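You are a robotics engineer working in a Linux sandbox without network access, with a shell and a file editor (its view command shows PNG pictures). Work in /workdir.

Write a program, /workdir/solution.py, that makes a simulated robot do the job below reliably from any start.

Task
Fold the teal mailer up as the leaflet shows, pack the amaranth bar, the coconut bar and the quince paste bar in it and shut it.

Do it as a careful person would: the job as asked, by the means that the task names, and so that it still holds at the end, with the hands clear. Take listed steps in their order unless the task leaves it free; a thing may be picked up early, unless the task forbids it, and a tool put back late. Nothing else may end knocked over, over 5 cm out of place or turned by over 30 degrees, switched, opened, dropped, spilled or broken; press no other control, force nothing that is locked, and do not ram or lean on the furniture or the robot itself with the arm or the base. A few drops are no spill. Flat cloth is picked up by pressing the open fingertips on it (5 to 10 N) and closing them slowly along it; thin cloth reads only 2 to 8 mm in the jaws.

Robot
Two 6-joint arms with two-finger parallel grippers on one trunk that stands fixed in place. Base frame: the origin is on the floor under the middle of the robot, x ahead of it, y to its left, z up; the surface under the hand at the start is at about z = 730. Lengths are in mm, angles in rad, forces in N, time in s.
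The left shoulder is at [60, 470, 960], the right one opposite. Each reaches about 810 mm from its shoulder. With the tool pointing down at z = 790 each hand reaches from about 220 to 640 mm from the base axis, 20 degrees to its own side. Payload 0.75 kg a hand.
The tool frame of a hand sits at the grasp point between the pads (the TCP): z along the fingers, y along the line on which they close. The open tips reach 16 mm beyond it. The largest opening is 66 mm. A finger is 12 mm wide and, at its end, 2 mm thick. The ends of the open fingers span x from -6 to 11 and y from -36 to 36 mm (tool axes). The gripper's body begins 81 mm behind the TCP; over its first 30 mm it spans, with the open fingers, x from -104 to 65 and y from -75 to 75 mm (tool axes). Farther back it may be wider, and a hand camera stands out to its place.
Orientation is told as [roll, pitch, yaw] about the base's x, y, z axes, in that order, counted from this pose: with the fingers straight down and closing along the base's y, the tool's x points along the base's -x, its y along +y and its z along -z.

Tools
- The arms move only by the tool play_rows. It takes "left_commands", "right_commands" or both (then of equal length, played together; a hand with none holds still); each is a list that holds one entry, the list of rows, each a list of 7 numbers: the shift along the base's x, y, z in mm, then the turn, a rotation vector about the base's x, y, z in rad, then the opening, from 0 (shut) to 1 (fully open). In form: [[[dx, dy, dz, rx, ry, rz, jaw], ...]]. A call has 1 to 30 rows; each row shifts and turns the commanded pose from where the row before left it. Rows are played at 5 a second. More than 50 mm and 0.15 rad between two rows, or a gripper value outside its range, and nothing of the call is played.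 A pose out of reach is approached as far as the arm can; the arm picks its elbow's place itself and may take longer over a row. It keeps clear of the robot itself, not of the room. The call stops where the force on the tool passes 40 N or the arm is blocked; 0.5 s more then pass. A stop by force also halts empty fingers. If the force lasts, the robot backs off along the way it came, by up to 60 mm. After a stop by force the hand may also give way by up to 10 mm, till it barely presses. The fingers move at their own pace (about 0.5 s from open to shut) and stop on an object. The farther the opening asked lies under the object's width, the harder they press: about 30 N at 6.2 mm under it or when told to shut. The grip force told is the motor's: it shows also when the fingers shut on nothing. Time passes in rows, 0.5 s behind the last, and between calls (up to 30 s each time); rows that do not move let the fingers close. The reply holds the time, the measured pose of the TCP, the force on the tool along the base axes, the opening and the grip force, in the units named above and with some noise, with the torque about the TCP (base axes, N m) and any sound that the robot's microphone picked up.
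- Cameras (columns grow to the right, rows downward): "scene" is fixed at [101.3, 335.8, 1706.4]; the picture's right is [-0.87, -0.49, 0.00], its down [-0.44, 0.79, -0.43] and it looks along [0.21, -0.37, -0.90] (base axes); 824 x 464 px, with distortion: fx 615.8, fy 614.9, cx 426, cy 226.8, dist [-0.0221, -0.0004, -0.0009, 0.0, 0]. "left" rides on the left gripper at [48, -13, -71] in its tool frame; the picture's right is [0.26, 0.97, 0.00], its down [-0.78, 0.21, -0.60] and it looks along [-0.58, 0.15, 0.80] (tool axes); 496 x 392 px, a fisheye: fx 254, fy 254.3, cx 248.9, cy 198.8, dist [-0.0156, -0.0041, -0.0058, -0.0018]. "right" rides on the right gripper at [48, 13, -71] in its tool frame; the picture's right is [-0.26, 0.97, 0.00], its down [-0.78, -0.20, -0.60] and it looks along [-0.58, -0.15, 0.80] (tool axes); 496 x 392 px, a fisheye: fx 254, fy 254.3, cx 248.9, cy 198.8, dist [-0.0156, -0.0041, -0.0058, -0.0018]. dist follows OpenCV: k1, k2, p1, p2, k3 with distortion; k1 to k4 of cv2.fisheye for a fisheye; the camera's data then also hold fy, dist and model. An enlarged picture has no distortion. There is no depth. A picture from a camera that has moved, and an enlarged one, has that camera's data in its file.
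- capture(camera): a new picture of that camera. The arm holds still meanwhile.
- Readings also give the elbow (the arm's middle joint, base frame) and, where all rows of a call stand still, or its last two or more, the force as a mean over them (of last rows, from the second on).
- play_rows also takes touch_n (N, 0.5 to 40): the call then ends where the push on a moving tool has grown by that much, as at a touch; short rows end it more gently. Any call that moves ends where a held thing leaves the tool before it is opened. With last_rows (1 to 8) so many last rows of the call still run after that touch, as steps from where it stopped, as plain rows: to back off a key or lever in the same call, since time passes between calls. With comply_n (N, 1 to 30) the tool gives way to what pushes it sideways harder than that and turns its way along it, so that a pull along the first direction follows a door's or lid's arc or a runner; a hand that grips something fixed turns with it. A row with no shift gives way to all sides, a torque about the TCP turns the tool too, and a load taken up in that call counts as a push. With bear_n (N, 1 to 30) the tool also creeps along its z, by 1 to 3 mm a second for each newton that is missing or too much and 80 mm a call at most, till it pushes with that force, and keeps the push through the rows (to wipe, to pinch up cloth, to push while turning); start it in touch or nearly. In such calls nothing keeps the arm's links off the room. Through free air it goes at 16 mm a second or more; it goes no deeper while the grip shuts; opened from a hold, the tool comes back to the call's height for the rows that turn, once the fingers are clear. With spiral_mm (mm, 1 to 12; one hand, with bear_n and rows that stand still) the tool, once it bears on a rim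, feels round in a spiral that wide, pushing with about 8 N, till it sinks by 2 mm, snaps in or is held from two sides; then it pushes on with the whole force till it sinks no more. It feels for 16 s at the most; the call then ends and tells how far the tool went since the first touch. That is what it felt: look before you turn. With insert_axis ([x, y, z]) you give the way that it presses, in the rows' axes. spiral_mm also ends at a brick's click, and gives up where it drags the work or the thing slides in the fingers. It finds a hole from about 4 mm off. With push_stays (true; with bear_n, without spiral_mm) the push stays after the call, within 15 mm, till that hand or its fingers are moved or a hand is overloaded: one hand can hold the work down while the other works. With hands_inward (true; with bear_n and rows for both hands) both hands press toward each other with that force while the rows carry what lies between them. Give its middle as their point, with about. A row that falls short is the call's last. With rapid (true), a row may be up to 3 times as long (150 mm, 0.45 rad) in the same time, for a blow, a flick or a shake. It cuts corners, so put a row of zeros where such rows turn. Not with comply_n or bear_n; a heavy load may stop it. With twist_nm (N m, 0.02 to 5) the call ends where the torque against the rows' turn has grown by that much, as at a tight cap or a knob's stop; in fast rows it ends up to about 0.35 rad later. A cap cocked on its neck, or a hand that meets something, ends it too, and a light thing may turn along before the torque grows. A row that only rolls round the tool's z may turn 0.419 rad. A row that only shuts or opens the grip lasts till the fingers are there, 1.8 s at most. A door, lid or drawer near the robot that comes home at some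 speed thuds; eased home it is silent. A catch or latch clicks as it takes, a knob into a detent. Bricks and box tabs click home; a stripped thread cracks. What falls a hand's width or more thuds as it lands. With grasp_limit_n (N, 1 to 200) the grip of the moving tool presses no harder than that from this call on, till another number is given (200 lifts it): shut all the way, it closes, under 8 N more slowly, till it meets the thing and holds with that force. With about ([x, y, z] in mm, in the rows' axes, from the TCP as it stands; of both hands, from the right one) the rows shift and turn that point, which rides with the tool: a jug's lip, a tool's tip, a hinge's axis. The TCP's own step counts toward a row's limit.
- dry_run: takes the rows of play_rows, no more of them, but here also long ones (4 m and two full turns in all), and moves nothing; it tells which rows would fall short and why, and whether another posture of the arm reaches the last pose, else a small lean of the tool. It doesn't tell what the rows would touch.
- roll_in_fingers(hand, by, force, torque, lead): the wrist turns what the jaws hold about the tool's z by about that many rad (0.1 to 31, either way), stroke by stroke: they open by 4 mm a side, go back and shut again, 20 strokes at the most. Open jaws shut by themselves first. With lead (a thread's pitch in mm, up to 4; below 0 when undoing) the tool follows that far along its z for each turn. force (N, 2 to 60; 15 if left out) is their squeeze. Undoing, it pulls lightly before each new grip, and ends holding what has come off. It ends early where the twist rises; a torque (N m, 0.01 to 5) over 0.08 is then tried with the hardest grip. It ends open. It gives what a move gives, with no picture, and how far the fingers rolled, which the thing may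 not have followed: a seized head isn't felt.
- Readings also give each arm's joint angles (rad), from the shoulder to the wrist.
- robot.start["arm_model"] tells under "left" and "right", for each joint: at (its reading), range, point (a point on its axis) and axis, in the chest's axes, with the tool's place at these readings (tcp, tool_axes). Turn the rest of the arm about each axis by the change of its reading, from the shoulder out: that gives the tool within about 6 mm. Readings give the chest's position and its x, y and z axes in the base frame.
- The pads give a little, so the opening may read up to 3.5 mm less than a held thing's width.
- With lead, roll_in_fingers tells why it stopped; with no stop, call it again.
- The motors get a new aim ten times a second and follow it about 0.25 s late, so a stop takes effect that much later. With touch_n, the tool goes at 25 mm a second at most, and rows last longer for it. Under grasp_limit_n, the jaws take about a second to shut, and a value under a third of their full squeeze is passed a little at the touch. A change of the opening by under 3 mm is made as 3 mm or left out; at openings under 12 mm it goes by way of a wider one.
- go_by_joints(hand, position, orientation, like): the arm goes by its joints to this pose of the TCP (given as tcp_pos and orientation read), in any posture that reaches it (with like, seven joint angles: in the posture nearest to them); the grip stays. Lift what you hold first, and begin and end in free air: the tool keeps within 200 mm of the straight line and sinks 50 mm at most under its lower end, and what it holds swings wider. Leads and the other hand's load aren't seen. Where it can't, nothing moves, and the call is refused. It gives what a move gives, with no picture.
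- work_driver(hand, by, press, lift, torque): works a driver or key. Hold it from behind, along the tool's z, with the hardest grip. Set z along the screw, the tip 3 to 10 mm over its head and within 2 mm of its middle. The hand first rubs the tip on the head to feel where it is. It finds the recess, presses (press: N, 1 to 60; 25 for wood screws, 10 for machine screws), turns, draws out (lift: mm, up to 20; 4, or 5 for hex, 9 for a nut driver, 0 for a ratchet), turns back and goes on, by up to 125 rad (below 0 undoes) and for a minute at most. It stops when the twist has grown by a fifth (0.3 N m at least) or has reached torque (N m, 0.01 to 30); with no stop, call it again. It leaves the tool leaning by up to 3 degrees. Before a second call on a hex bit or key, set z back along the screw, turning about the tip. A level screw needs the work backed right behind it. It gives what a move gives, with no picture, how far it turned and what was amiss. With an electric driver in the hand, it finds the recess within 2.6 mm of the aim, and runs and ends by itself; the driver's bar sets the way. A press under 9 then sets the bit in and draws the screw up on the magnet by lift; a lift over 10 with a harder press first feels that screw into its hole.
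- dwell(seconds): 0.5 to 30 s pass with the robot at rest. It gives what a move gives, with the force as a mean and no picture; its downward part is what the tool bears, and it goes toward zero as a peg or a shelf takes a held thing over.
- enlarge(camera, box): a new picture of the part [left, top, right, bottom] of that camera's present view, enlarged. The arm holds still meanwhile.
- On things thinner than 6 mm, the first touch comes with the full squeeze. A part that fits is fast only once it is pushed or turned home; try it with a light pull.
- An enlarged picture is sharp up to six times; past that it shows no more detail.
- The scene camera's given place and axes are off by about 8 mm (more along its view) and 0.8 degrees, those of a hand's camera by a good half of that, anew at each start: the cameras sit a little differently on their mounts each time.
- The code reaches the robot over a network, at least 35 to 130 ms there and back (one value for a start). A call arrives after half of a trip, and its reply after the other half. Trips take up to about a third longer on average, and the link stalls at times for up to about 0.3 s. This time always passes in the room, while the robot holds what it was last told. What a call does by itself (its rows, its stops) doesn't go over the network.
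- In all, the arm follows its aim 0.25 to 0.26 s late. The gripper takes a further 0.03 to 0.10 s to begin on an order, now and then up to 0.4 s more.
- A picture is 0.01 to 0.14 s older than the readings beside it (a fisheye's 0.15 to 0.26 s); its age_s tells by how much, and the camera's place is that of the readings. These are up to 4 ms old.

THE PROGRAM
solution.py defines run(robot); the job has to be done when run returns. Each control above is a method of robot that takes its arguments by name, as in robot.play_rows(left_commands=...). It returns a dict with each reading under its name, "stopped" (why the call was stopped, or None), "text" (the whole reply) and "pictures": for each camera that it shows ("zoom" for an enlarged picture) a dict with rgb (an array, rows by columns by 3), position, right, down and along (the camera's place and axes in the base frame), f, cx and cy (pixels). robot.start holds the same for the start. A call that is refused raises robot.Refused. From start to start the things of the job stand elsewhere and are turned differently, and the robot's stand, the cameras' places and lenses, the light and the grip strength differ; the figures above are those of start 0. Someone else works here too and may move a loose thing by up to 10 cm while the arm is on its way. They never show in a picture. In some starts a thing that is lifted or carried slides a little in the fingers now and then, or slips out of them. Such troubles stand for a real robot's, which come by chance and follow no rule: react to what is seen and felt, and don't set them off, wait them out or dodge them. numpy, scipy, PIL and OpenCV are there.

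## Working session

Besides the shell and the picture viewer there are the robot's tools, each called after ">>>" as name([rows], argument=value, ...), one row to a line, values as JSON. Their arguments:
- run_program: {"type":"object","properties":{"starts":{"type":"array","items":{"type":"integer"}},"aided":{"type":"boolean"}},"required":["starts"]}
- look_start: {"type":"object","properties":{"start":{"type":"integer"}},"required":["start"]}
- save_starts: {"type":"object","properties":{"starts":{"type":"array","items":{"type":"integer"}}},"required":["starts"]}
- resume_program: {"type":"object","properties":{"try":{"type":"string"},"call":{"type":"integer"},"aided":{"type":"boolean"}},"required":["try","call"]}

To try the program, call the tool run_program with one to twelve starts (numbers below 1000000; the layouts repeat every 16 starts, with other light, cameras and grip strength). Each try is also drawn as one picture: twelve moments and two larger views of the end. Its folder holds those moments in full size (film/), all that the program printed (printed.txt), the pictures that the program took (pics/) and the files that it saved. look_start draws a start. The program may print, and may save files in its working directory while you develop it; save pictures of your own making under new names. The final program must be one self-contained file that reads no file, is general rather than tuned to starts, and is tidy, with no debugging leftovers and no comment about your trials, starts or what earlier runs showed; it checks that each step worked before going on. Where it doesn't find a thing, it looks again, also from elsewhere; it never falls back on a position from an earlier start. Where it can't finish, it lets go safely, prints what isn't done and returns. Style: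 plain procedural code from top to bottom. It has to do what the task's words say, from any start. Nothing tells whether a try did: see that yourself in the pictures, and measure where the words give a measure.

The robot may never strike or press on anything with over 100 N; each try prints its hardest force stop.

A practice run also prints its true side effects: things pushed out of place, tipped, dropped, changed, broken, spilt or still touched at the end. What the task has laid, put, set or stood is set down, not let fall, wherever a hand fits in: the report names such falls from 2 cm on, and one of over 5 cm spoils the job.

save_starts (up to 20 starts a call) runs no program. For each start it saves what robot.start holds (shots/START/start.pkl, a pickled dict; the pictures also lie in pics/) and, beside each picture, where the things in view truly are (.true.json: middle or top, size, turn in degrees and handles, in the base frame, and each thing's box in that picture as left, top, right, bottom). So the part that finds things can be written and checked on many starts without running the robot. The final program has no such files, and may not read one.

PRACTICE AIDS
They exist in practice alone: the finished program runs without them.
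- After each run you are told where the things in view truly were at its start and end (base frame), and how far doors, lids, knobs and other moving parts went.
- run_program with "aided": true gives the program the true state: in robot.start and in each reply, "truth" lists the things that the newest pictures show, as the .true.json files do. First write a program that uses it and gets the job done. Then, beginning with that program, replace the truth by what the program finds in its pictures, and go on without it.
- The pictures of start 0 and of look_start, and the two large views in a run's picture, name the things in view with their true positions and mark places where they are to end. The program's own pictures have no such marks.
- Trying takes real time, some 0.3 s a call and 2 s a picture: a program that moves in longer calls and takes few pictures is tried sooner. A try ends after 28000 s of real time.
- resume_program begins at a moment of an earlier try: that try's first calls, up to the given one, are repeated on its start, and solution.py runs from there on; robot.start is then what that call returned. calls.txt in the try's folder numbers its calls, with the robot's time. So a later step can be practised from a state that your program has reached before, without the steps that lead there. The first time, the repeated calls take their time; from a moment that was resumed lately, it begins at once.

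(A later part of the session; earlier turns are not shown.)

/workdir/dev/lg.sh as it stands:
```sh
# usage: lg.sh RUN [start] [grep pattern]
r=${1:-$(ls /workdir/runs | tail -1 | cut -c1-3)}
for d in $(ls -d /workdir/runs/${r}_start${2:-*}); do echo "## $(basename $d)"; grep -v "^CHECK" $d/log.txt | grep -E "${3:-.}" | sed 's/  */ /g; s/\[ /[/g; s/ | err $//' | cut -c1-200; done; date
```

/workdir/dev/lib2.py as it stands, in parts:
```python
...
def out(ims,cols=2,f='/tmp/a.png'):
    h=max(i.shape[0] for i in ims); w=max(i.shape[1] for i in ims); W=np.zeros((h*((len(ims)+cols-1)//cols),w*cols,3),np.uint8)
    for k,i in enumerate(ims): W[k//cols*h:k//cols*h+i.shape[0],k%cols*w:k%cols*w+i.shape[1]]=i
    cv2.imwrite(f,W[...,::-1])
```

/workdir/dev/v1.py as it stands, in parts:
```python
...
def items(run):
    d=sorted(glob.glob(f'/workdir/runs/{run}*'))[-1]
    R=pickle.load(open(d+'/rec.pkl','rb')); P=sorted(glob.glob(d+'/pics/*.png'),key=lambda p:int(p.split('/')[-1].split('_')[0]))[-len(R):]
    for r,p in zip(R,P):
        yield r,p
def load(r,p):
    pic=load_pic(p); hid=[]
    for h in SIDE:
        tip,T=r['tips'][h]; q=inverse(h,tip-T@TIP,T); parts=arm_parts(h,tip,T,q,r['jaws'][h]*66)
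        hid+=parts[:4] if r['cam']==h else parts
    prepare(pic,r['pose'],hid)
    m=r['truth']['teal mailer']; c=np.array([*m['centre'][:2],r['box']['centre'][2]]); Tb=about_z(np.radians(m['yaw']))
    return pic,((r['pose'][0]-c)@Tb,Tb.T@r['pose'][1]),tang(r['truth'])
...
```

>>> run_program(starts=[17,26,31,22], aided=true)

```text
start 17: the program ran to its end; ended at 1123 s after 558 calls; force stops 0; side effects: none; picture: runs/059_start17/film.png
truly, at the start (base frame, mm): teal mailer middle [412.0, -172.0, 731.0], turned -144.0 degrees; amaranth bar middle [414.0, 87.0, 738.0], turned -7.0 degrees; teal mailer inside top [414.0, -175.0, 733.0], turned -144.0 degrees; coconut bar middle [298.0, 120.0, 738.0], turned 11.0 degrees; quince paste bar middle [559.0, 105.0, 738.0], turned -37.0 degrees; teal mailer right outer wall middle [320.0, -238.0, 731.0], turned to -0.0 degrees (shut 90.0, open 0.0); teal mailer front wall middle [365.0, -106.0, 731.0], turned to 0.0 degrees (shut 90.0, open 0.0); teal mailer right front ear middle [282.0, -167.0, 731.0], turned to -0.0 degrees (shut 90.0, open 0.0); teal mailer back wall middle [459.0, -238.0, 731.0], turned to -0.0 degrees (shut 90.0, open 0.0); teal mailer right wall top middle [294.0, -257.0, 731.0], turned to -0.0 degrees (shut 90.0, open 0.0); teal mailer right back ear middle [375.0, -296.0, 731.0], turned to 0.0 degrees (shut 90.0, open 0.0); teal mailer right inner wall middle [268.0, -276.0, 731.0], turned to -0.0 degrees (shut 90.0, open 0.0); teal mailer left outer wall middle [504.0, -106.0, 731.0], turned to -0.0 degrees (shut 90.0, open 0.0); teal mailer left front ear middle [448.0, -47.0, 731.0], turned to -0.0 degrees (shut 90.0, open 0.0); teal mailer left back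 ear middle [542.0, -176.0, 731.0], turned to 0.0 degrees (shut 90.0, open 0.0); teal mailer lid middle [506.0, -302.0, 731.0], turned to -0.0 degrees (shut 90.0, open 0.0)
truly, at the end (base frame, mm): teal mailer middle [379.0, -39.0, 731.0], turned -90.0 degrees; amaranth bar middle [558.0, 106.0, 754.0], turned -37.0 degrees; teal mailer inside top [383.0, -39.0, 733.0], turned -90.0 degrees; coconut bar middle [566.0, 101.0, 770.0], turned -36.0 degrees; quince paste bar middle [560.0, 104.0, 738.0], turned -37.0 degrees; teal mailer left lid wing middle [453.0, 30.0, 841.0], turned to 95.4 degrees (shut 90.0, open 0.0); teal mailer left wall top middle [379.0, 41.0, 791.0], turned to 82.6 degrees (shut 90.0, open 0.0); teal mailer tuck flap middle [486.0, -40.0, 880.0], turned to 85.9 degrees (shut 90.0, open 0.0); teal mailer left front ear middle [350.0, 41.0, 760.0], turned to 89.4 degrees (shut 90.0, open 0.0); teal mailer lid middle [467.0, -40.0, 825.0], turned to -45.4 degrees (shut 90.0, open 0.0); teal mailer left inner wall middle [379.0, 37.0, 763.0], turned to 96.6 degrees (shut 90.0, open 0.0); teal mailer left outer wall middle [379.0, 44.0, 761.0], turned to 89.6 degrees (shut 90.0, open 0.0); teal mailer front wall middle [327.0, -39.0, 761.0], turned to 89.0 degrees (shut 90.0, open 0.0); folded t-shirt middle [383.0, -485.0, 761.0], turned -89.0 degrees; teal mailer right lid wing middle [452.0, -109.0, 841.0], turned to 95.9 degrees (shut 90.0, open 0.0); teal mailer left back ear middle [408.0, 41.0, 760.0], turned to 89.4 degrees (shut 90.0, open 0.0)
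truly, parts that move: teal mailer right outer wall turns from 90 (shut) to 0 (open) degrees: -0 at the start, -0.1 to 90.5 on the way, 89.6 at the end; teal mailer front wall turns from 90 (shut) to 0 (open) degrees: 0 at the start, 0 to 139.7 on the way, 89 at the end; teal mailer right front ear turns from 90 (shut) to 0 (open) degrees: -0 at the start, -10.1 to 145.5 on the way, 89.4 at the end; teal mailer back wall turns from 90 (shut) to 0 (open) degrees: -0 at the start, -0 to 90.4 on the way, 89.3 at the end; teal mailer right wall top turns from 90 (shut) to 0 (open) degrees: -0 at the start, -0.3 to 99 on the way, 80.4 at the end; teal mailer right back ear turns from 90 (shut) to 0 (open) degrees: 0 at the start, -1.1 to 149.6 on the way, 89.4 at the end; teal mailer right inner wall turns from 90 (shut) to 0 (open) degrees: -0 at the start, -0.3 to 98.8 on the way, 98.8 at the end; teal mailer left outer wall turns from 90 (shut) to 0 (open) degrees: -0 at the start, -1 to 91.1 on the way, 89.6 at the end
crease the tuck flap: the right camera does not see the mailer as it should lie
raise the right side: the right side has not come up
pack the first bar: the coconut bar is not to be seen
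pack the first bar: the coconut bar is not to be seen

start 26: the program ran to its end; ended at 597 s after 442 calls; force stops 0; side effects: gift box lid is still touched; picture: runs/059_start26/film.png
truly, at the start (base frame, mm): teal mailer middle [424.0, -62.0, 731.0], turned 160.0 degrees; amaranth bar middle [550.0, 112.0, 738.0], turned -71.0 degrees; teal mailer inside top [423.0, -66.0, 733.0], turned 160.0 degrees; coconut bar middle [402.0, 129.0, 738.0], turned 141.0 degrees; quince paste bar middle [631.0, 82.0, 738.0], turned 107.0 degrees; teal mailer right front ear middle [356.0, 48.0, 731.0], turned to -0.0 degrees (shut 90.0, open 0.0); teal mailer front wall middle [452.0, 13.0, 731.0], turned to 0.0 degrees (shut 90.0, open 0.0); teal mailer right outer wall middle [318.0, -23.0, 731.0], turned to -0.0 degrees (shut 90.0, open 0.0); teal mailer right wall top middle [288.0, -12.0, 731.0], turned to -0.0 degrees (shut 90.0, open 0.0); teal mailer right inner wall middle [258.0, -1.0, 731.0], turned to -0.0 degrees (shut 90.0, open 0.0); teal mailer right back ear middle [301.0, -102.0, 731.0], turned to 0.0 degrees (shut 90.0, open 0.0); teal mailer right lid wing middle [281.0, -181.0, 731.0], turned to 0.0 degrees (shut 90.0, open 0.0); teal mailer back wall middle [397.0, -139.0, 731.0], turned to -0.0 degrees (shut 90.0, open 0.0); teal mailer left front ear middle [548.0, -23.0, 731.0], turned to -0.0 degrees (shut 90.0, open 0.0); teal mailer lid middle [369.0, -213.0, 731.0], turned to -0.0 degrees (shut 90.0, open 0.0); teal mailer tuck flap middle [343.0, -284.0, 731.0], turned to -0.0 degrees (shut 90.0, open 0.0)
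truly, at the end (base frame, mm): teal mailer middle [271.0, -23.0, 732.0], turned -102.0 degrees; amaranth bar middle [507.0, 129.0, 738.0], turned -29.0 degrees; teal mailer inside top [274.0, -23.0, 733.0], turned -102.0 degrees; coconut bar middle [505.0, 131.0, 754.0], turned 151.0 degrees; quince paste bar middle [631.0, 82.0, 738.0], turned 107.0 degrees; teal mailer lid middle [427.0, -57.0, 731.0], turned to 0.0 degrees (shut 90.0, open 0.0); teal mailer back wall middle [350.0, -40.0, 731.0], turned to -0.0 degrees (shut 90.0, open 0.0); teal mailer left lid wing middle [447.0, 35.0, 732.0], turned to 0.2 degrees (shut 90.0, open 0.0); teal mailer tuck flap middle [501.0, -73.0, 731.0], turned to 0.0 degrees (shut 90.0, open 0.0); teal mailer left back ear middle [370.0, 61.0, 732.0], turned to 0.1 degrees (shut 90.0, open 0.0); teal mailer right lid wing middle [408.0, -148.0, 732.0], turned to 0.0 degrees (shut 90.0, open 0.0); teal mailer right back ear middle [327.0, -140.0, 732.0], turned to 0.0 degrees (shut 90.0, open 0.0); teal mailer left outer wall middle [295.0, 88.0, 732.0], turned to 0.0 degrees (shut 90.0, open 0.0); teal mailer left wall top middle [302.0, 120.0, 732.0], turned to -0.0 degrees (shut 90.0, open 0.0); teal mailer right outer wall middle [247.0, -133.0, 732.0], turned to 0.0 degrees (shut 90.0, open 0.0); teal mailer left inner wall middle [308.0, 151.0, 732.0], turned to 0.0 degrees (shut 90.0, open 0.0)
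truly, parts that move: teal mailer right front ear turns from 90 (shut) to 0 (open) degrees: -0 at the start, -0 to -0 on the way, 0 at the end; teal mailer front wall turns from 90 (shut) to 0 (open) degrees: 0 at the start, 0 to 0 on the way, 0 at the end; teal mailer right outer wall turns from 90 (shut) to 0 (open) degrees: -0 at the start, -0 to -0 on the way, 0 at the end; teal mailer right wall top turns from 90 (shut) to 0 (open) degrees: -0 at the start, -0.1 to -0 on the way, -0 at the end; teal mailer right inner wall turns from 90 (shut) to 0 (open) degrees: -0 at the start, -0 to 0.1 on the way, 0 at the end; teal mailer right back ear turns from 90 (shut) to 0 (open) degrees: 0 at the start, 0 to 0 on the way, 0 at the end; teal mailer right lid wing turns from 90 (shut) to 0 (open) degrees: 0 at the start, 0 to 0 on the way, 0 at the end; teal mailer back wall turns from 90 (shut) to 0 (open) degrees: -0 at the start, -0 to -0 on the way, -0 at the end
make room on the table: a move was cut short (stopped in row 3 (left hand): the held thing left the tool; the commanded pose is now the measured one)
crease the tuck flap: the tuck flap does not stay up
crease the tuck flap: the tuck flap does not stay up
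crease the tuck flap: the tuck flap does not stay up

start 31: the program ran to its end; ended at 604 s after 453 calls; force stops 0; side effects: gift box lid is still touched; picture: runs/059_start31/film.png
truly, at the start (base frame, mm): teal mailer middle [295.0, -45.0, 731.0], turned -120.0 degrees; amaranth bar middle [446.0, 204.0, 738.0], turned -85.0 degrees; teal mailer inside top [299.0, -47.0, 733.0], turned -120.0 degrees; coconut bar middle [249.0, 225.0, 738.0], turned -98.0 degrees; quince paste bar middle [563.0, 185.0, 738.0], turned 134.0 degrees; teal mailer back wall middle [366.0, -85.0, 731.0], turned to -0.0 degrees (shut 90.0, open 0.0); teal mailer right back ear middle [314.0, -173.0, 731.0], turned to 0.0 degrees (shut 90.0, open 0.0); teal mailer lid middle [435.0, -124.0, 731.0], turned to -0.0 degrees (shut 90.0, open 0.0); teal mailer left back ear middle [415.0, 5.0, 731.0], turned to 0.0 degrees (shut 90.0, open 0.0); teal mailer right outer wall middle [239.0, -143.0, 731.0], turned to -0.0 degrees (shut 90.0, open 0.0); teal mailer right lid wing middle [389.0, -205.0, 731.0], turned to 0.0 degrees (shut 90.0, open 0.0); teal mailer left lid wing middle [481.0, -43.0, 731.0], turned to 0.0 degrees (shut 90.0, open 0.0); teal mailer left outer wall middle [351.0, 54.0, 731.0], turned to -0.0 degrees (shut 90.0, open 0.0); teal mailer right wall top middle [223.0, -171.0, 731.0], turned to -0.0 degrees (shut 90.0, open 0.0); teal mailer front wall middle [225.0, -5.0, 731.0], turned to 0.0 degrees (shut 90.0, open 0.0); teal mailer tuck flap middle [500.0, -162.0, 731.0], turned to -0.0 degrees (shut 90.0, open 0.0)
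truly, at the end (base frame, mm): teal mailer middle [273.0, -18.0, 732.0], turned -102.0 degrees; amaranth bar middle [446.0, 204.0, 738.0], turned -85.0 degrees; teal mailer inside top [277.0, -19.0, 733.0], turned -102.0 degrees; coconut bar middle [249.0, 229.0, 738.0], turned -96.0 degrees; quince paste bar middle [563.0, 185.0, 738.0], turned 134.0 degrees; teal mailer lid middle [430.0, -51.0, 731.0], turned to 0.0 degrees (shut 90.0, open 0.0); teal mailer back wall middle [352.0, -35.0, 732.0], turned to -0.0 degrees (shut 90.0, open 0.0); teal mailer left lid wing middle [450.0, 41.0, 732.0], turned to 0.0 degrees (shut 90.0, open 0.0); teal mailer tuck flap middle [504.0, -66.0, 732.0], turned to 0.0 degrees (shut 90.0, open 0.0); teal mailer left back ear middle [372.0, 66.0, 732.0], turned to 0.1 degrees (shut 90.0, open 0.0); teal mailer right lid wing middle [411.0, -142.0, 732.0], turned to 0.0 degrees (shut 90.0, open 0.0); teal mailer right back ear middle [330.0, -134.0, 732.0], turned to 0.0 degrees (shut 90.0, open 0.0); teal mailer left outer wall middle [296.0, 93.0, 732.0], turned to 0.0 degrees (shut 90.0, open 0.0); teal mailer left wall top middle [303.0, 125.0, 732.0], turned to -0.0 degrees (shut 90.0, open 0.0); teal mailer right outer wall middle [250.0, -128.0, 732.0], turned to 0.0 degrees (shut 90.0, open 0.0); teal mailer left inner wall middle [310.0, 156.0, 732.0], turned to 0.0 degrees (shut 90.0, open 0.0)
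truly, parts that move: teal mailer back wall turns from 90 (shut) to 0 (open) degrees: -0 at the start, -0 to 0.1 on the way, -0 at the end; teal mailer right back ear turns from 90 (shut) to 0 (open) degrees: 0 at the start, 0 to 0 on the way, 0 at the end; teal mailer lid turns from 90 (shut) to 0 (open) degrees: -0 at the start, -0.2 to -0 on the way, 0 at the end; teal mailer left back ear turns from 90 (shut) to 0 (open) degrees: 0 at the start, 0 to 0.1 on the way, 0.1 at the end; teal mailer right outer wall turns from 90 (shut) to 0 (open) degrees: -0 at the start, -0 to 0.1 on the way, 0 at the end; teal mailer right lid wing turns from 90 (shut) to 0 (open) degrees: 0 at the start, 0 to 0 on the way, 0 at the end; teal mailer left lid wing turns from 90 (shut) to 0 (open) degrees: 0 at the start, 0 to 0 on the way, 0 at the end; teal mailer left outer wall turns from 90 (shut) to 0 (open) degrees: -0 at the start, -0 to -0 on the way, 0 at the end
crease the tuck flap: the tuck flap does not stay up
crease the tuck flap: the tuck flap does not stay up
crease the tuck flap: the tuck flap does not stay up
crease the tuck flap: the tuck flap does not stay up

start 22: the program ran to its end; ended at 910 s after 473 calls; force stops 1, the hardest at 40 N; side effects: none; picture: runs/059_start22/film.png
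truly, at the start (base frame, mm): teal mailer middle [335.0, -59.0, 731.0], turned -71.0 degrees; amaranth bar middle [461.0, 186.0, 738.0], turned 88.0 degrees; teal mailer inside top [339.0, -57.0, 733.0], turned -71.0 degrees; coconut bar middle [308.0, 216.0, 738.0], turned -100.0 degrees; quince paste bar middle [589.0, 168.0, 738.0], turned 136.0 degrees; teal mailer front wall middle [259.0, -85.0, 731.0], turned to 0.0 degrees (shut 90.0, open 0.0); teal mailer back wall middle [412.0, -32.0, 731.0], turned to -0.0 degrees (shut 90.0, open 0.0); teal mailer right outer wall middle [372.0, -166.0, 731.0], turned to -0.0 degrees (shut 90.0, open 0.0); teal mailer right front ear middle [294.0, -181.0, 731.0], turned to -0.0 degrees (shut 90.0, open 0.0); teal mailer right back ear middle [444.0, -130.0, 731.0], turned to 0.0 degrees (shut 90.0, open 0.0); teal mailer right wall top middle [383.0, -197.0, 731.0], turned to -0.0 degrees (shut 90.0, open 0.0); teal mailer left outer wall middle [299.0, 48.0, 731.0], turned to -0.0 degrees (shut 90.0, open 0.0); teal mailer left front ear middle [227.0, 12.0, 731.0], turned to -0.0 degrees (shut 90.0, open 0.0); teal mailer left back ear middle [377.0, 64.0, 731.0], turned to 0.0 degrees (shut 90.0, open 0.0); teal mailer right inner wall middle [393.0, -227.0, 731.0], turned to -0.0 degrees (shut 90.0, open 0.0); teal mailer lid middle [487.0, -6.0, 731.0], turned to -0.0 degrees (shut 90.0, open 0.0)
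truly, at the end (base frame, mm): teal mailer middle [389.0, 103.0, 731.0], turned -88.0 degrees; amaranth bar middle [461.0, 187.0, 738.0], turned 88.0 degrees; teal mailer inside top [393.0, 103.0, 733.0], turned -88.0 degrees; coconut bar middle [392.0, 233.0, 738.0], turned -87.0 degrees; quince paste bar middle [589.0, 168.0, 738.0], turned 136.0 degrees; teal mailer left wall top middle [386.0, 183.0, 791.0], turned to 82.2 degrees (shut 90.0, open 0.0); teal mailer left front ear middle [356.0, 182.0, 760.0], turned to 89.4 degrees (shut 90.0, open 0.0); teal mailer left inner wall middle [386.0, 179.0, 763.0], turned to 97.1 degrees (shut 90.0, open 0.0); teal mailer left outer wall middle [386.0, 186.0, 761.0], turned to 89.6 degrees (shut 90.0, open 0.0); teal mailer left lid wing middle [441.0, 199.0, 841.0], turned to 0.0 degrees (shut 90.0, open 0.0); teal mailer left back ear middle [416.0, 184.0, 760.0], turned to 89.4 degrees (shut 90.0, open 0.0); teal mailer front wall middle [337.0, 101.0, 761.0], turned to 88.8 degrees (shut 90.0, open 0.0); teal mailer tuck flap middle [421.0, 104.0, 893.0], turned to 86.3 degrees (shut 90.0, open 0.0); teal mailer lid middle [445.0, 105.0, 840.0], turned to -1.0 degrees (shut 90.0, open 0.0); teal mailer back wall middle [442.0, 105.0, 761.0], turned to 88.5 degrees (shut 90.0, open 0.0); teal mailer right front ear middle [363.0, 22.0, 760.0], turned to 90.1 degrees (shut 90.0, open 0.0)
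truly, parts that move: teal mailer front wall turns from 90 (shut) to 0 (open) degrees: 0 at the start, 0 to 139.7 on the way, 88.8 at the end; teal mailer back wall turns from 90 (shut) to 0 (open) degrees: -0 at the start, -0 to 92.1 on the way, 88.5 at the end; teal mailer right outer wall turns from 90 (shut) to 0 (open) degrees: -0 at the start, -0.1 to 63.4 on the way, 42.7 at the end; teal mailer right front ear turns from 90 (shut) to 0 (open) degrees: -0 at the start, -10.3 to 151.2 on the way, 90.1 at the end; teal mailer right back ear turns from 90 (shut) to 0 (open) degrees: 0 at the start, -1.2 to 149.5 on the way, 89.1 at the end; teal mailer right wall top turns from 90 (shut) to 0 (open) degrees: -0 at the start, -0.1 to 9.6 on the way, 1.2 at the end; teal mailer left outer wall turns from 90 (shut) to 0 (open) degrees: -0 at the start, -0.3 to 91.1 on the way, 89.6 at the end; teal mailer left front ear turns from 90 (shut) to 0 (open) degrees: -0 at the start, -10.3 to 155.6 on the way, 89.4 at the end
crease the tuck flap: the tuck flap does not stay up
raise the front: the right camera does not see the mailer as it should lie
raise the right side: a move was cut short (stopped in row 24 (right hand): the force on the tool passed its limit at 40 N (the readings are from after the stop); the commanded pose is now the measured one)
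raise the right side: the left camera does not see the mailer as it should lie
```

```bash
cd /workdir; sh dev/lg.sh 059 31 | head -22; sh dev/lg.sh 059 22 | sed -n '/STEP 2/,/STEP 5/p' | grep -v "^\[.*look r [0-9]* 0\.[89].*t0)$" | head -50;  sh dev/lg.sh 059 26 | head -24
```

```text
## 059_start31
STEP 0 find the mailer
STEP 1 make room on the table
STEP 2 crease the tuck flap
[32 t=52] dragged 1 1 est (280,-62,-97) (280,-63,-96,t0) 
[41 t=66] dragged 1 1 est (289,-65,-90) (289,-65,-90,t0) 
[43 t=69] look l 77 0.88 [2 0 0] (289,-65,-90,t0)
[48 t=79] look r 127 0.91 [1 -2 1] (291,-64,-90,t0)
[54 t=89] prising (280,-45,-97,t0) tip [27 198 24] miss [2 -19 -19] F [-3 6 -3] w 65.7
[56 t=90] prised (280,-45,-97,t0) tip [25 234 41] miss [-1 1 -1] F [3 -7 2] w 65.7
[58 t=91] look r 134 0.99 [-10 13 1] (281,-45,-97,t0)
[64 t=100] prising (276,-36,-100,t0) tip [33 197 27] miss [3 -19 -15] F [-4 7 -2] w 65.7
[66 t=102] prised (276,-36,-100,t0) tip [29 233 42] miss [-1 0 -1] F [3 -4 2] w 65.7
[68 t=103] look r 115 0.91 [-8 7 1] (276,-36,-100,t0)
[74 t=112] prising (276,-33,-101,t0) tip [35 198 29] miss [3 -18 -14] F [-4 6 -2] w 65.7
[76 t=114] prised (276,-33,-101,t0) tip [32 232 41] miss [0 -1 -1] F [4 -5 1] w 65.7
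[78 t=115] look r 109 0.89 [-1 2 1] (276,-33,-101,t0)
[84 t=124] prising (274,-27,-103,t0) tip [35 198 30] miss [3 -18 -13] F [-5 5 -2] w 65.7
[86 t=125] prised (274,-27,-103,t0) tip [32 232 42] miss [0 -1 -1] F [4 -5 2] w 65.7
[88 t=126] look r 114 0.9 [-3 4 2] (274,-27,-103,t0)
[94 t=136] prising (272,-21,-105,t0) tip [37 198 30] miss [4 -18 -12] F [-3 5 -3] w 65.7
[96 t=137] prised (273,-21,-105,t0) tip [35 232 41] miss [2 -1 -2] F [5 -5 1] w 65.7
STEP 2 crease the tuck flap
[50 t=75] dragged 1 1 est (303,-60,-86) (299,-58,-85,t0) 
[59 t=88] dragged 1 1 est (290,-60,-89) (287,-59,-89,t0) 
[61 t=92] look l 103 0.87 [0 1 -1] (287,-59,-89,t0)
[72 t=109] prising tuck=19 (278,-42,-95,t0) tip [41 215 25] miss [16 -2 -18] F [0 16 -4] w 66.0
[74 t=110] prised tuck=3 (281,-41,-95,t0) tip [26 230 43] miss [0 -3 0] F [6 -8 1] w 65.6
[82 t=120] prising (278,-34,-98,t0) tip [32 199 24] miss [3 -17 -19] F [-5 8 -3] w 65.6
[84 t=122] prised (278,-34,-98,t0) tip [28 231 42] miss [-1 -2 -1] F [5 -8 1] w 65.6
[92 t=131] prising (276,-27,-100,t0) tip [34 199 24] miss [4 -17 -18] F [-4 7 -3] w 65.6
[94 t=133] prised (276,-26,-100,t0) tip [29 231 40] miss [-1 -2 -2] F [5 -7 2] w 65.6
[102 t=142] prising (275,-20,-103,t0) tip [36 199 25] miss [4 -17 -18] F [-5 6 -2] w 65.6
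[104 t=144] prised (275,-20,-103,t0) tip [32 232 42] miss [0 -1 0] F [4 -5 2] w 65.6
[111 t=154] prising (275,-18,-103,t0) tip [39 199 24] miss [5 -17 -18] F [-5 5 -3] w 65.6
[113 t=155] prised (275,-18,-103,t0) tip [33 231 41] miss [0 -2 -1] F [5 -5 2] w 65.6
[121 t=165] prising (275,-16,-104,t0) tip [38 199 26] miss [5 -17 -17] F [-5 5 -3] w 65.6
[123 t=167] prised (275,-16,-104,t0) tip [33 232 44] miss [0 -1 1] F [6 -6 1] w 65.6
[131 t=176] prising (275,-14,-104,t0) tip [39 199 26] miss [5 -17 -17] F [-6 5 -3] w 65.6
[133 t=178] prised (275,-14,-104,t0) tip [34 230 41] miss [0 -3 -1] F [4 -6 1] w 65.6
[135 t=179] AMISS crease the tuck flap | the tuck flap does not stay up | at ['crease_tuck', 'crease_flap']
[151 t=204] dragged 1 1 est (283,-40,-95) (279,-38,-95,t0) 
[160 t=218] dragged 1 1 est (287,-56,-91) (283,-55,-90,t0) 
[162 t=221] look l 104 0.86 [0 1 -1] (283,-55,-90,t0)
[173 t=238] prising tuck=23 (275,-41,-96,t0) tip [41 214 25] miss [15 -2 -17] F [-1 15 -4] w 66.0
[175 t=240] prised tuck=6 (275,-40,-96,t0) tip [26 233 41] miss [1 -1 -2] F [4 -8 2] w 65.7
[183 t=250] prising tuck=36 (273,-32,-100,t0) tip [39 215 32] miss [10 -1 -10] F [-3 13 -2] w 66.0
[185 t=252] prised tuck=14 (273,-32,-100,t0) tip [28 233 43] miss [-1 0 1] F [3 -4 1] w 65.7
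[191 t=260] bent tuck=158 (273,-29,-100,t0) tip [31 141 25] miss [0 -1 -4] F [-2 3 4] w 65.9
[195 t=264] look r 117 0.95 [-1 0 1] (274,-29,-100,t0) tuck=86
STEP 3 lift the lid off the table
[205 t=283] dragged 1 1 est (292,-62,-92) (288,-60,-92,t0) 
[207 t=286] look l 102 0.9 [-1 1 -1] (288,-60,-92,t0)
[218 t=304] prising back=28 lid=13 (286,-60,-93,t0) tip [30 145 105] miss [5 -2 -5] F [-4 8 0] w 66.0
[220 t=306] prised back=8 lid=0 (286,-60,-93,t0) tip [26 162 106] miss [1 -2 -2] F [5 -7 0] w 65.7
[225 t=314] bent back=70 lid=10 (286,-60,-93,t0) tip [27 57 150] miss [1 1 1] F [-4 6 -1] w 65.9
[228 t=317] look r 164 0.9 [-1 -1 2] (286,-60,-93,t0) back=29 lid=1
STEP 4 raise the front
[239 t=337] dragged 1 1 est (354,-56,-95) (351,-54,-94,t0) 
[248 t=350] dragged 1 1 est (386,-58,-92) (383,-56,-91,t0) 
[250 t=354] look l 64 0.82 [1 0 1] (383,-56,-91,t0) back=26
[260 t=372] prising front=5 (383,-55,-91,t0) tip [-16 -49 39] miss [10 14 -7] F [1 -1 -3] w 65.8
[262 t=374] prised (383,-55,-91,t0) tip [-27 -82 46] miss [-1 -1 0] F [-6 3 -2] w 65.8
[264 t=375] look r 122 0.72 [4 -3 -1] (383,-55,-91,t0) | err front=-5
[264 t=375] look r 117 0.7 [4 -3 -2] (383,-55,-91,t0) | err front=-5
[264 t=375] look r 117 0.7 [4 -3 -2] (383,-55,-91,t0) | err front=-5
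[269 t=388] prising front=42 (384,-54,-91,t0) tip [-26 -63 42] miss [1 0 -5] F [-3 -9 -1] w 66.0
[271 t=390] prised front=17 (384,-54,-91,t0) tip [-27 -81 46] miss [-1 0 0] F [-6 3 -3] w 65.8
[273 t=392] look r 92 0.54 [8 -4 0] (384,-54,-91,t0) | err front=-17
[273 t=392] look r 93 0.55 [8 -4 -3] (384,-54,-91,t0) | err front=-17
[273 t=392] look r 93 0.55 [8 -4 -3] (384,-54,-91,t0) | err front=-17
[273 t=392] AMISS raise the front | the right camera does not see the mailer as it should lie | at ['raise_front', 'crease_flap', 'survey_edge']
## 059_start26
STEP 0 find the mailer
STEP 1 make room on the table
[24 t=37] saw qui [635. 77.] 106 1.3 true [631, 82, 738] 107 t0
[26 t=39] saw ama [556. 107.] 108 1.26 true [550, 112, 738] -71 t0
[31 t=46] ama gripped true [550, 111, 738] -71 t0 tip [558. 103. 738.] w 36.7 g 4.9 (424,-62,160,t0) 
 TEXT 32 stopped in row 3 (left hand): the held thing left the tool; the commanded pose is now the measured one
[32 t=50] AMISS make room on the table | a move was cut short (stopped in row 3 (left hand): the held thing left the tool; the commanded pose is now the measured one) | at ['clear_work_zone', 'move_ba
 TEXT 33 stopped (left hand): the held thing left the tool; the commanded pose is now the measured one
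[44 t=65] saw ama [555. 109.] 108 1.32 true [551, 113, 738] -71 t0
[49 t=72] ama gripped true [551, 113, 738] -71 t0 tip [557. 108. 735.] w 34.7 g 5.1 (424,-62,160,t0) 
[54 t=77] ama down true [507, 129, 738] -29 t0 tip [514. 126. 734.] w 34.7 g 4.9 (424,-62,160,t0) 
[57 t=81] ama left true [507, 129, 738] -29 t0 tip [493. 143. 818.] w 43.7 g 0.0 (424,-62,160,t0) 
[63 t=89] saw ama [512. 126.] 150 1.3 true [507, 129, 738] -29 t0
[65 t=91] saw coc [407. 126.] 140 1.3 true [402, 129, 738] 141 t0
[70 t=98] coc gripped true [402, 128, 738] 141 t0 tip [408. 126. 733.] w 31.9 g 3.7 (424,-62,160,t0) 
[75 t=104] coc down true [505, 131, 754] 151 t0 tip [511. 128. 752.] w 31.9 g 3.7 (424,-62,160,t0) 
[78 t=107] coc left true [505, 131, 754] 151 t0 tip [508. 128. 838.] w 40.9 g 0.1 (424,-62,160,t0) 
STEP 2 crease the tuck flap
[92 t=133] dragged 0.5 0.5 est (351,-55,-163) (348,-55,-162,t0) 
[101 t=148] dragged 0.5 0.5 est (302,-64,-141) (299,-64,-140,t0) 
[110 t=164] dragged 1 1 est (265,-61,-105) (262,-62,-104,t0) 
[119 t=178] dragged 1 1 est (277,-64,-94) (274,-65,-93,t0) 
[128 t=191] dragged 1 1 est (284,-61,-91) (281,-62,-90,t0) 
```

```bash
cd /workdir; sh dev/lg.sh 059 17 | sed -n '/STEP 2/,/STEP 3/p' | head -16 | tail -12; sh dev/lg.sh 059 17 | sed -n '/STEP 4/,/STEP 5/p' | grep -v look; sh dev/lg.sh 059 17 | sed -n '/STEP 13/,$p'; sh dev/lg.sh 059 22 | sed -n '/STEP 12/,$p' | grep -v plunge
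```

```text
[101 t=157] look l 118 0.86 [2 0 0] (290,-63,-91,t0)
[106 t=165] look r 137 0.9 [0 0 0] (290,-63,-91,t0)
[111 t=174] prising tuck=22 (281,-48,-97,t0) tip [41 213 27] miss [16 -4 -16] F [0 15 -3] w 66.1
[113 t=175] prised tuck=5 (282,-48,-97,t0) tip [26 234 41] miss [1 1 -1] F [4 -8 1] w 66.1
[115 t=176] look r 109 0.77 [-9 12 1] (282,-48,-97,t0)
[115 t=176] look r 107 0.76 [-11 12 0] (282,-48,-97,t0)
[115 t=176] look r 107 0.76 [-11 12 0] (282,-48,-97,t0)
[121 t=187] prising tuck=30 (277,-34,-102,t0) tip [41 214 29] miss [12 -2 -13] F [-1 14 -3] w 66.1
[123 t=188] prised tuck=10 (277,-34,-102,t0) tip [29 233 42] miss [0 0 -1] F [5 -6 1] w 66.1
[125 t=190] look r 74 0.54 [-7 11 1] (277,-33,-102,t0) | err tuck=-10
[125 t=190] look r 82 0.6 [-11 11 1] (277,-33,-102,t0) | err tuck=-10
[125 t=190] look r 82 0.6 [-11 11 1] (277,-33,-102,t0) | err tuck=-10
STEP 4 raise the front
[203 t=317] dragged 1 1 est (372,-57,-90) (374,-56,-91,t0) 
[212 t=330] dragged 1 1 est (388,-57,-89) (389,-57,-90,t0) 
[224 t=353] prising front=4 (389,-56,-89,t0) tip [-17 -49 39] miss [10 14 -7] F [1 0 -2] w 66.1
[226 t=355] prised (389,-56,-89,t0) tip [-27 -80 45] miss [-1 0 -1] F [-5 3 -2] w 66.1
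[234 t=367] prising front=40 (392,-56,-88,t0) tip [-25 -62 41] miss [1 1 -6] F [-2 -9 -1] w 66.1
[236 t=369] prised front=16 (392,-56,-88,t0) tip [-26 -81 45] miss [0 -1 -1] F [-5 2 -2] w 66.1
[242 t=379] bent front=136 RFear=-3 LFear=-3 (392,-56,-88,t0) tip [35 13 45] miss [-2 -1 2] F [4 -7 6] w 66.1
STEP 5 raise the back
STEP 13 raise the right side
[388 t=761] look l 38 0.95 [3 -2 0] (362,-60,-91,t0) | err LFear=-6
[397 t=787] look r 145 0.94 [-1 5 -1] (373,42,-94,t0) | err LFear=-6
[403 t=796] prising (373,43,-93,t0) tip [158 -31 48] miss [-3 -4 -4] F [4 -3 1] w 39.4
[405 t=797] prised (373,43,-93,t0) tip [178 -26 56] miss [1 1 0] F [-5 4 -1] w 39.4
[408 t=804] up (374,43,-93,t0) tip [28 -25 96] miss [0 -1 0] F [4 -3 1] w 39.4
[412 t=812] look r 232 0.94 [1 -2 0] (374,43,-93,t0) | err LFear=-6
[412 t=812] AMISS raise the right side | the right side has not come up | at ['raise_side']
[426 t=848] look l 38 0.93 [4 0 0] (374,43,-93,t0) | err LFear=-6
[431 t=858] look r 125 0.9 [-4 1 -1] (375,43,-93,t1) | err LFear=-6
[437 t=867] prising (375,43,-93,t1) tip [159 -31 48] miss [-3 -4 -5] F [5 -3 1] w 39.4
[439 t=869] prised (374,43,-93,t1) tip [178 -26 57] miss [0 1 1] F [-3 3 -2] w 39.4
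[442 t=876] up RFear=90 Rtop=34 Rinner=18 tuck=89 (375,44,-93,t0) tip [29 -25 95] miss [0 -1 -1] F [8 -4 2] w 39.4
[446 t=883] look r 240 0.94 [2 -1 1] (375,44,-93,t0) Router=49 RFear=87 Rtop=16 Rinner=7 | err Rtop=-9 Rinner=10 LFear=-6
STEP 14 roll the right side over
[448 t=887] look r 117 0.85 [1 1 1] (375,44,-93,t0) | err Rtop=-9 Rinner=10 LFear=-6
[451 t=893] landed Router=90 RFear=90 Rtop=21 (375,44,-93,t0) tip [89 -17 80] miss [1 0 -1] F [6 -3 1] w 28.3
[453 t=894] plunge Rtop=44 Rinner=15 (375,44,-93,t0) tip [85 -17 68] miss [1 0 0] F [4 -2 8] w 28.6
[455 t=896] plunge Router=86 Rtop=93 Rinner=17 (374,44,-93,t0) tip [86 -17 55] miss [3 0 -1] F [1 3 13] w 28.6
[457 t=898] plunge Router=90 Rtop=97 RBear=102 Rinner=23 (374,44,-93,t0) tip [79 -18 53] miss [-2 0 7] F [5 -3 16] w 23.9
[459 t=900] plunge Rtop=99 RBear=93 Rinner=60 (374,44,-93,t0) tip [78 -21 36] miss [-1 -3 -1] F [2 -3 6] w 22.0
[461 t=902] plunge RBear=89 Rinner=62 (374,44,-93,t0) tip [77 -21 26] miss [1 -4 -3] F [4 -2 2] w 25.0
[463 t=904] plunge Router=89 Rinner=59 (374,44,-93,t0) tip [71 -18 12] miss [0 0 -1] F [7 -2 3] w 31.3
 TEXT 464 heard: click
 TEXT 464 stopped in row 6 (right hand): the held thing left the tool; the commanded pose is now the measured one
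[468 t=910] snapped Rtop=80 Rinner=99 (374,44,-93,t1) tip [79 -19 15] miss [0 0 0] F [-2 0 0] w 13.5
[473 t=916] look r 77 0.97 [1 1 -1] (374,45,-93,t2) back=90 | err LFear=-6
STEP 15 fold the right wing
[479 t=937] look r 249 0.95 [1 3 -3] (373,46,-93,t1) tuck=87 | err LFear=-6
[482 t=944] bent lid=4 Rwing=158 (373,46,-93,t0) tip [38 31 96] miss [-1 -1 0] F [4 -5 3] w 0.0
[486 t=963] look r 140 0.89 [1 -2 1] (373,47,-93,t0) lid=5 Rwing=96 | err LFear=-6
STEP 16 fold the left wing
[494 t=979] look r 53 0.95 [-2 -1 0] (375,45,-93,t0) | err LFear=-6
[500 t=987] look l 230 0.94 [0 4 -4] (375,45,-93,t2) | err LFear=-6
[503 t=994] bent lid=3 Lwing=159 (375,45,-93,t2) tip [-39 30 95] miss [0 -2 -1] F [-3 -3 2] w 0.0
[507 t=1014] look l 137 0.96 [-2 -1 0] (375,43,-93,t1) lid=5 Lwing=95 | err LFear=-6
STEP 17 open the lid wide
[510 t=1021] look l 101 0.94 [0 0 0] (374,43,-93,t2) | err LFear=-6
[513 t=1029] bent lid=-78 Lwing=98 (374,43,-93,t0) tip [-47 101 114] miss [2 -2 2] F [-1 -6 3] w 0.0
[517 t=1040] look l 141 0.97 [-1 0 -1] (374,43,-93,t1) lid=-46 Lwing=96 | err LFear=-6
STEP 18 pack the first bar
[539 t=1088] AMISS pack the first bar | the coconut bar is not to be seen | at ['pack_bar', 'take_next_bar', 'find_bars']
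[558 t=1122] AMISS pack the first bar | the coconut bar is not to be seen | at ['pack_bar', 'take_next_bar', 'find_bars']
HALTED
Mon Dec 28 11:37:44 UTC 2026
STEP 12 roll the left side over
[397 t=755] look l 81 0.84 [1 0 0] (370,-58,-91,t0) | err RFear=6 RBear=5
[400 t=761] landed Louter=91 (370,-58,-91,t0) tip [-89 -15 81] miss [-2 2 0] F [-5 -3 1] w 27.9
 TEXT 413 stopped in row 6 (left hand): the held thing left the tool; the commanded pose is now the measured one
[417 t=776] snapped Linner=105 Ltop=71 (367,-57,-90,t0) tip [-78 -21 14] miss [0 0 0] F [-1 -2 -1] w 12.8
[422 t=782] pinch Linner=107 Ltop=73 (366,-56,-89,t0) tip [-80 -25 14] miss [0 -5 -4] F [8 2 18] w 8.6
 TEXT 425 heard: click
[426 t=786] pinch Linner=98 Ltop=82 (365,-55,-89,t0) tip [-81 -25 13] miss [-1 -5 -5] F [25 7 20] w 8.7
[430 t=792] look l 54 0.51 [-2 7 0] (366,-57,-90,t1) front=88 | err RFear=7 RBear=7
[430 t=792] look l 59 0.54 [-3 8 2] (366,-57,-90,t1) | err RFear=6 RBear=6
[430 t=792] look l 78 0.66 [-3 9 1] (366,-57,-90,t1) | err RFear=6 RBear=6 Ltop=8
STEP 13 raise the right side
[440 t=834] look l 34 0.94 [2 -1 0] (368,-57,-91,t0) back=88 | err RFear=6 RBear=6 Ltop=8
[449 t=859] look r 83 0.86 [4 -12 0] (375,50,-90,t1) | err RFear=6 RBear=6 Ltop=8
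[455 t=868] prising Rtop=9 Rinner=46 (376,51,-89,t0) tip [160 -24 50] miss [-1 2 -2] F [12 -2 8] w 40.5
[457 t=870] prised Rtop=-0 Rinner=19 (376,51,-89,t0) tip [178 -28 53] miss [0 -1 -3] F [-4 4 -2] w 39.5
 TEXT 459 stopped in row 24 (right hand): the force on the tool passed its limit at 40 N (the readings are from after the stop); the commanded pose is now the measured one
[459 t=877] AMISS raise the right side | a move was cut short (stopped in row 24 (right hand): the force on the tool passed its limit at 40 N (the readings are from after the stop); the comma | at ['r
[473 t=909] look l 22 0.61 [-3 3 0] (389,103,-88,t0) Router=43 Rinner=21 lid=-1 Rwing=8 | err Router=-43 RFear=7 RBear=7 Rinner=-9 lid=9 Ltop=8 Rwing=-8
[473 t=909] look l 29 1.0 [-15 8 1] (389,103,-88,t0) | err Router=-43 RFear=7 RBear=7 Rinner=-9 lid=9 Ltop=8 Rwing=-8
[473 t=909] AMISS raise the right side | the left camera does not see the mailer as it should lie | at ['raise_side', 'hold_front', 'grip_front']
HALTED
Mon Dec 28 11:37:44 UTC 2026
```

```bash
cd /workdir; cat dev/v1.py | cut -c1-220; cat dev/b1.py | cut -c1-220; python3 - <<'E'
import pickle
R=pickle.load(open('runs/059_start17/rec.pkl','rb')); last=None
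for r in R:
    t=r['truth'].get('coconut bar')
    if 'coconut bar' in r['fresh'] and r['n']>60:
        c=[round(v) for v in t['centre']]
        if c!=last: print(r['n'],c, 'prev seen at',pn if last else None)
        last=c; pn=r['n']
E
```

```text
exec(open('/workdir/dev/lib2.py').read())
from types import SimpleNamespace
SHORT = {'back wall': 'back', 'front wall': 'front', 'lid': 'lid', 'tuck flap': 'tuck'}
for _h in SIDE:
    for _c, _d in (('outer wall', 'outer'), ('wall top', 'top'), ('inner wall', 'inner'), ('front ear', 'front ear'), ('back ear', 'back ear'), ('lid wing', 'wing')): SHORT[_h + ' ' + _c] = _h + ' ' + _d
def tang(T): return {SHORT[k[12:]]: t['now'] for k, t in T.items() if 'now' in t and k[12:] in SHORT}
def items(run):
    d=sorted(glob.glob(f'/workdir/runs/{run}*'))[-1]
    R=pickle.load(open(d+'/rec.pkl','rb')); P=sorted(glob.glob(d+'/pics/*.png'),key=lambda p:int(p.split('/')[-1].split('_')[0]))[-len(R):]
    for r,p in zip(R,P):
        yield r,p
def load(r,p):
    pic=load_pic(p); hid=[]
    for h in SIDE:
        tip,T=r['tips'][h]; q=inverse(h,tip-T@TIP,T); parts=arm_parts(h,tip,T,q,r['jaws'][h]*66)
        hid+=parts[:4] if r['cam']==h else parts
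    prepare(pic,r['pose'],hid)
    m=r['truth']['teal mailer']; c=np.array([*m['centre'][:2],r['box']['centre'][2]]); Tb=about_z(np.radians(m['yaw']))
    return pic,((r['pose'][0]-c)@Tb,Tb.T@r['pose'][1]),tang(r['truth'])
def draw(pic,cam,ang,k=1):
    im=pic['rgb'].copy(); H=pic['free']<np.linalg.norm(cam[0]); im[H]=im[H]//2+np.array([60,0,60],np.uint8)
    im=cv2.resize(im,None,fx=k,fy=k,interpolation=cv2.INTER_CUBIC)
    ch,px,o,sc=edge_pixels(pic,cam,ang)
    if not len(ch): return im
    w=find_edges(pic['teal'],px,o,np.clip(1.5*sc,2.5,45))
    for q,v in zip(px,w): cv2.circle(im,tuple(np.round((q+.5)*k-.5).astype(int)),1,(255,0,0) if np.isnan(v) else (255,255,0),-1)
    return im
if __name__=='__main__':
    ims=[]
    for r,p in items(sys.argv[1]):
        if len(sys.argv)>2 and str(r['n']) not in sys.argv[2:]: continue
        pic,cam,ang=load(r,p); t=time.time()
        tip=r['tips'].get(r['cam'],(r['box']['centre'],))[0]; piv=(tip-r['box']['centre'])@r['box']['turn']
        loose={n:(4 if a>3 else 1.5) for n,a in ang.items()}
        seen,a2,n,doubt=fit_outline(pic,cam,ang,(5,5,2.5,.015,.015,.03),loose,pivot=piv)
        mv=seen[0]+seen[1]@cam[1].T@(piv-cam[0])-piv
        print(r['n'],r['cam'],n,'of',len(edge_pixels(pic,seen,a2)[0]),'moved',mv,'yaw %.1f'%np.degrees(heading(seen[1]@cam[1].T)),round(doubt,2),{k:round(a2[k]-ang[k]) for k in ang if abs(a2[k]-ang[k])>1.5},'%.1fs'%(time
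        ims.append(draw(pic,seen,a2))
    out(ims[:12],3)
exec(open('/workdir/dev/v1.py').read().split("if __name__")[0])
exec(open('/workdir/src/d_track.py').read()); exec(open('/workdir/src/i_bars.py').read()); DBG=[]
def recs(n,run='056'):
    d=f'/workdir/runs/{run}_start{n}'; R=pickle.load(open(d+'/rec.pkl','rb')); P=sorted(glob.glob(d+'/pics/*.png'))[-len(R):]
    return [(r,p) for r,p in zip(R,P) if r['n']>18]
if __name__=='__main__':
  ALL={}
  for n in (0,1,2,3,5,7,8,9,10,11,13,14):
    line=''; M=[]
    for k,(r,p) in enumerate(recs(n)):
        pic,_,_=load(r,p); DBG.clear(); box.centre=r['box']['centre']; F=bars_in(pic,r['pose']); m=r['truth']['teal mailer']
        dA=heading(r['box']['turn'])-np.radians(m['yaw']); line+='|'
        if k<2: M.append(bare_table(pic,r['pose']))
        for name,(pose,mark) in F.items():
            t=r['truth'][name]; c=about_z(dA)[:2,:2]@(np.array(t['centre'][:2])-m['centre'][:2])+r['box']['centre'][:2]
            e=np.linalg.norm(pose[:2]-c); line+=f"{name[0] if e<15 else '!'+name[0].upper()}{mark*10:.0f} "
    M=np.nanmean(M,0); ALL[n]=M; ys=GRID[0,:,1]
    print(n,line,'edge',[int(ys[(M[int((x+100)/4)]>.9)&(ys<330)].max()) for x in (280,353,500,600)])
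  pickle.dump(ALL,open('/tmp/maps.pkl','wb'))
61 [566, 101, 770] prev seen at None
```

```bash
cd /workdir; sh dev/lg.sh 059 17 | sed -n '/STEP 1 /,/STEP 2/p'; cat dev/lib2.py | cut -c1-200; sh dev/lg.sh 059 17 | grep -n "STEP\|look" | wc -l
```

```text
STEP 1 make room on the table
[24 t=38] saw qui [558. 106.] 143 1.35 true [559, 105, 738] -37 t0
[26 t=41] saw ama [414. 87.] 173 1.25 true [414, 87, 738] -7 t0
[30 t=49] ama gripped true [415, 86, 738] -7 t0 tip [418. 86. 736.] w 34.2 g 5.6 (412,-172,-144,t0) 
[35 t=54] ama down true [557, 106, 753] -37 t0 tip [560. 104. 752.] w 34.4 g 5.5 (412,-172,-144,t0) 
[38 t=59] ama left true [558, 106, 754] -37 t0 tip [540. 119. 836.] w 43.2 g 0.0 (412,-172,-144,t0) 
[44 t=67] saw ama [564. 101.] 143 0.91 true [558, 106, 754] -37 t0
[46 t=70] saw coc [300. 120.] 11 1.18 true [298, 120, 738] 11 t0
[51 t=78] coc gripped true [299, 114, 738] 12 t0 tip [301. 116. 739.] w 31.7 g 4.4 (412,-172,-144,t0) 
[56 t=86] coc down true [566, 101, 776] -36 t0 tip [567. 99. 776.] w 31.7 g 4.1 (412,-172,-144,t0) 
[59 t=90] coc left true [566, 101, 770] -36 t0 tip [557. 107. 861.] w 40.7 g 0.1 (412,-172,-144,t0) 
STEP 2 crease the tuck flap
import sys,glob,pickle,json
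def note(*a): print(*a)
for _f in('a_geom','b_arm','c_see'): exec(open(f'/workdir/src/{_f}.py').read())
np.set_printoptions(precision=2,suppress=True,linewidth=200)
def load_pic(path):
    path=path[:-4] if path.endswith('.png') else path
    d=json.load(open(path+'.json')); d['rgb']=cv2.imread(path+'.png')[...,::-1].copy(); return d
def overlay(pic,cam,ang,col=(255,0,0),im=None,k=1):
    im=cv2.resize(pic['rgb'],None,fx=k,fy=k,interpolation=cv2.INTER_CUBIC) if im is None else im
    for q in edge_pixels(pic,cam,ang)[1]: cv2.circle(im,tuple(np.round((q+.5)*k-.5).astype(int)),1,col,-1)
    return im
def out(ims,cols=2,f='/tmp/a.png'):
    h=max(i.shape[0] for i in ims); w=max(i.shape[1] for i in ims); W=np.zeros((h*((len(ims)+cols-1)//cols),w*cols,3),np.uint8)
    for k,i in enumerate(ims): W[k//cols*h:k//cols*h+i.shape[0],k%cols*w:k%cols*w+i.shape[1]]=i
    cv2.imwrite(f,W[...,::-1])
76
```

```bash
cd /workdir; cat > dev/v2.py <<'E'
exec(open('/workdir/dev/v1.py').read().split("if __name__")[0])
def looked(*a): pass
for _f in ('d_track','e_drag','i_bars'): exec(open(f'/workdir/src/{_f}.py').read())
def rec(run,n):
    return next((r,p) for r,p in items(run) if r['n']==n)
E
cat > /tmp/t.py <<'E'
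exec(open('/workdir/dev/v2.py').read())
ims=[]
I=list(items('059_start17')); print([r['n'] for r,p in I if r['cam']=='left' and (r['n']<62 or r['n']>517)])
for n in (24,44,59,528):
    r,p=min(I,key=lambda x:abs(x[0]['n']-n)+99*(x[0]['cam']!='left')); pic,_,_=load(r,p); R,G,B=pic['channels']; h=(G-B)/(pic['warm'][0].clip(1)); 
    hv=cv2.applyColorMap(np.clip((h+1)/2.2*255,0,255).astype(np.uint8),cv2.COLORMAP_JET)[...,::-1]*(pic['warm'][1]>.2)[...,None]
    ims+=[pic['rgb'],hv.astype(np.uint8)]
out(ims,4)
E
python3 /tmp/t.py
```

```text
[6, 8, 10, 20, 22, 24, 26, 30, 35, 38, 40, 42, 44, 46, 51, 56, 59, 61, 529, 531, 533, 535, 537, 539, 548, 550, 552, 554, 556, 558]
```

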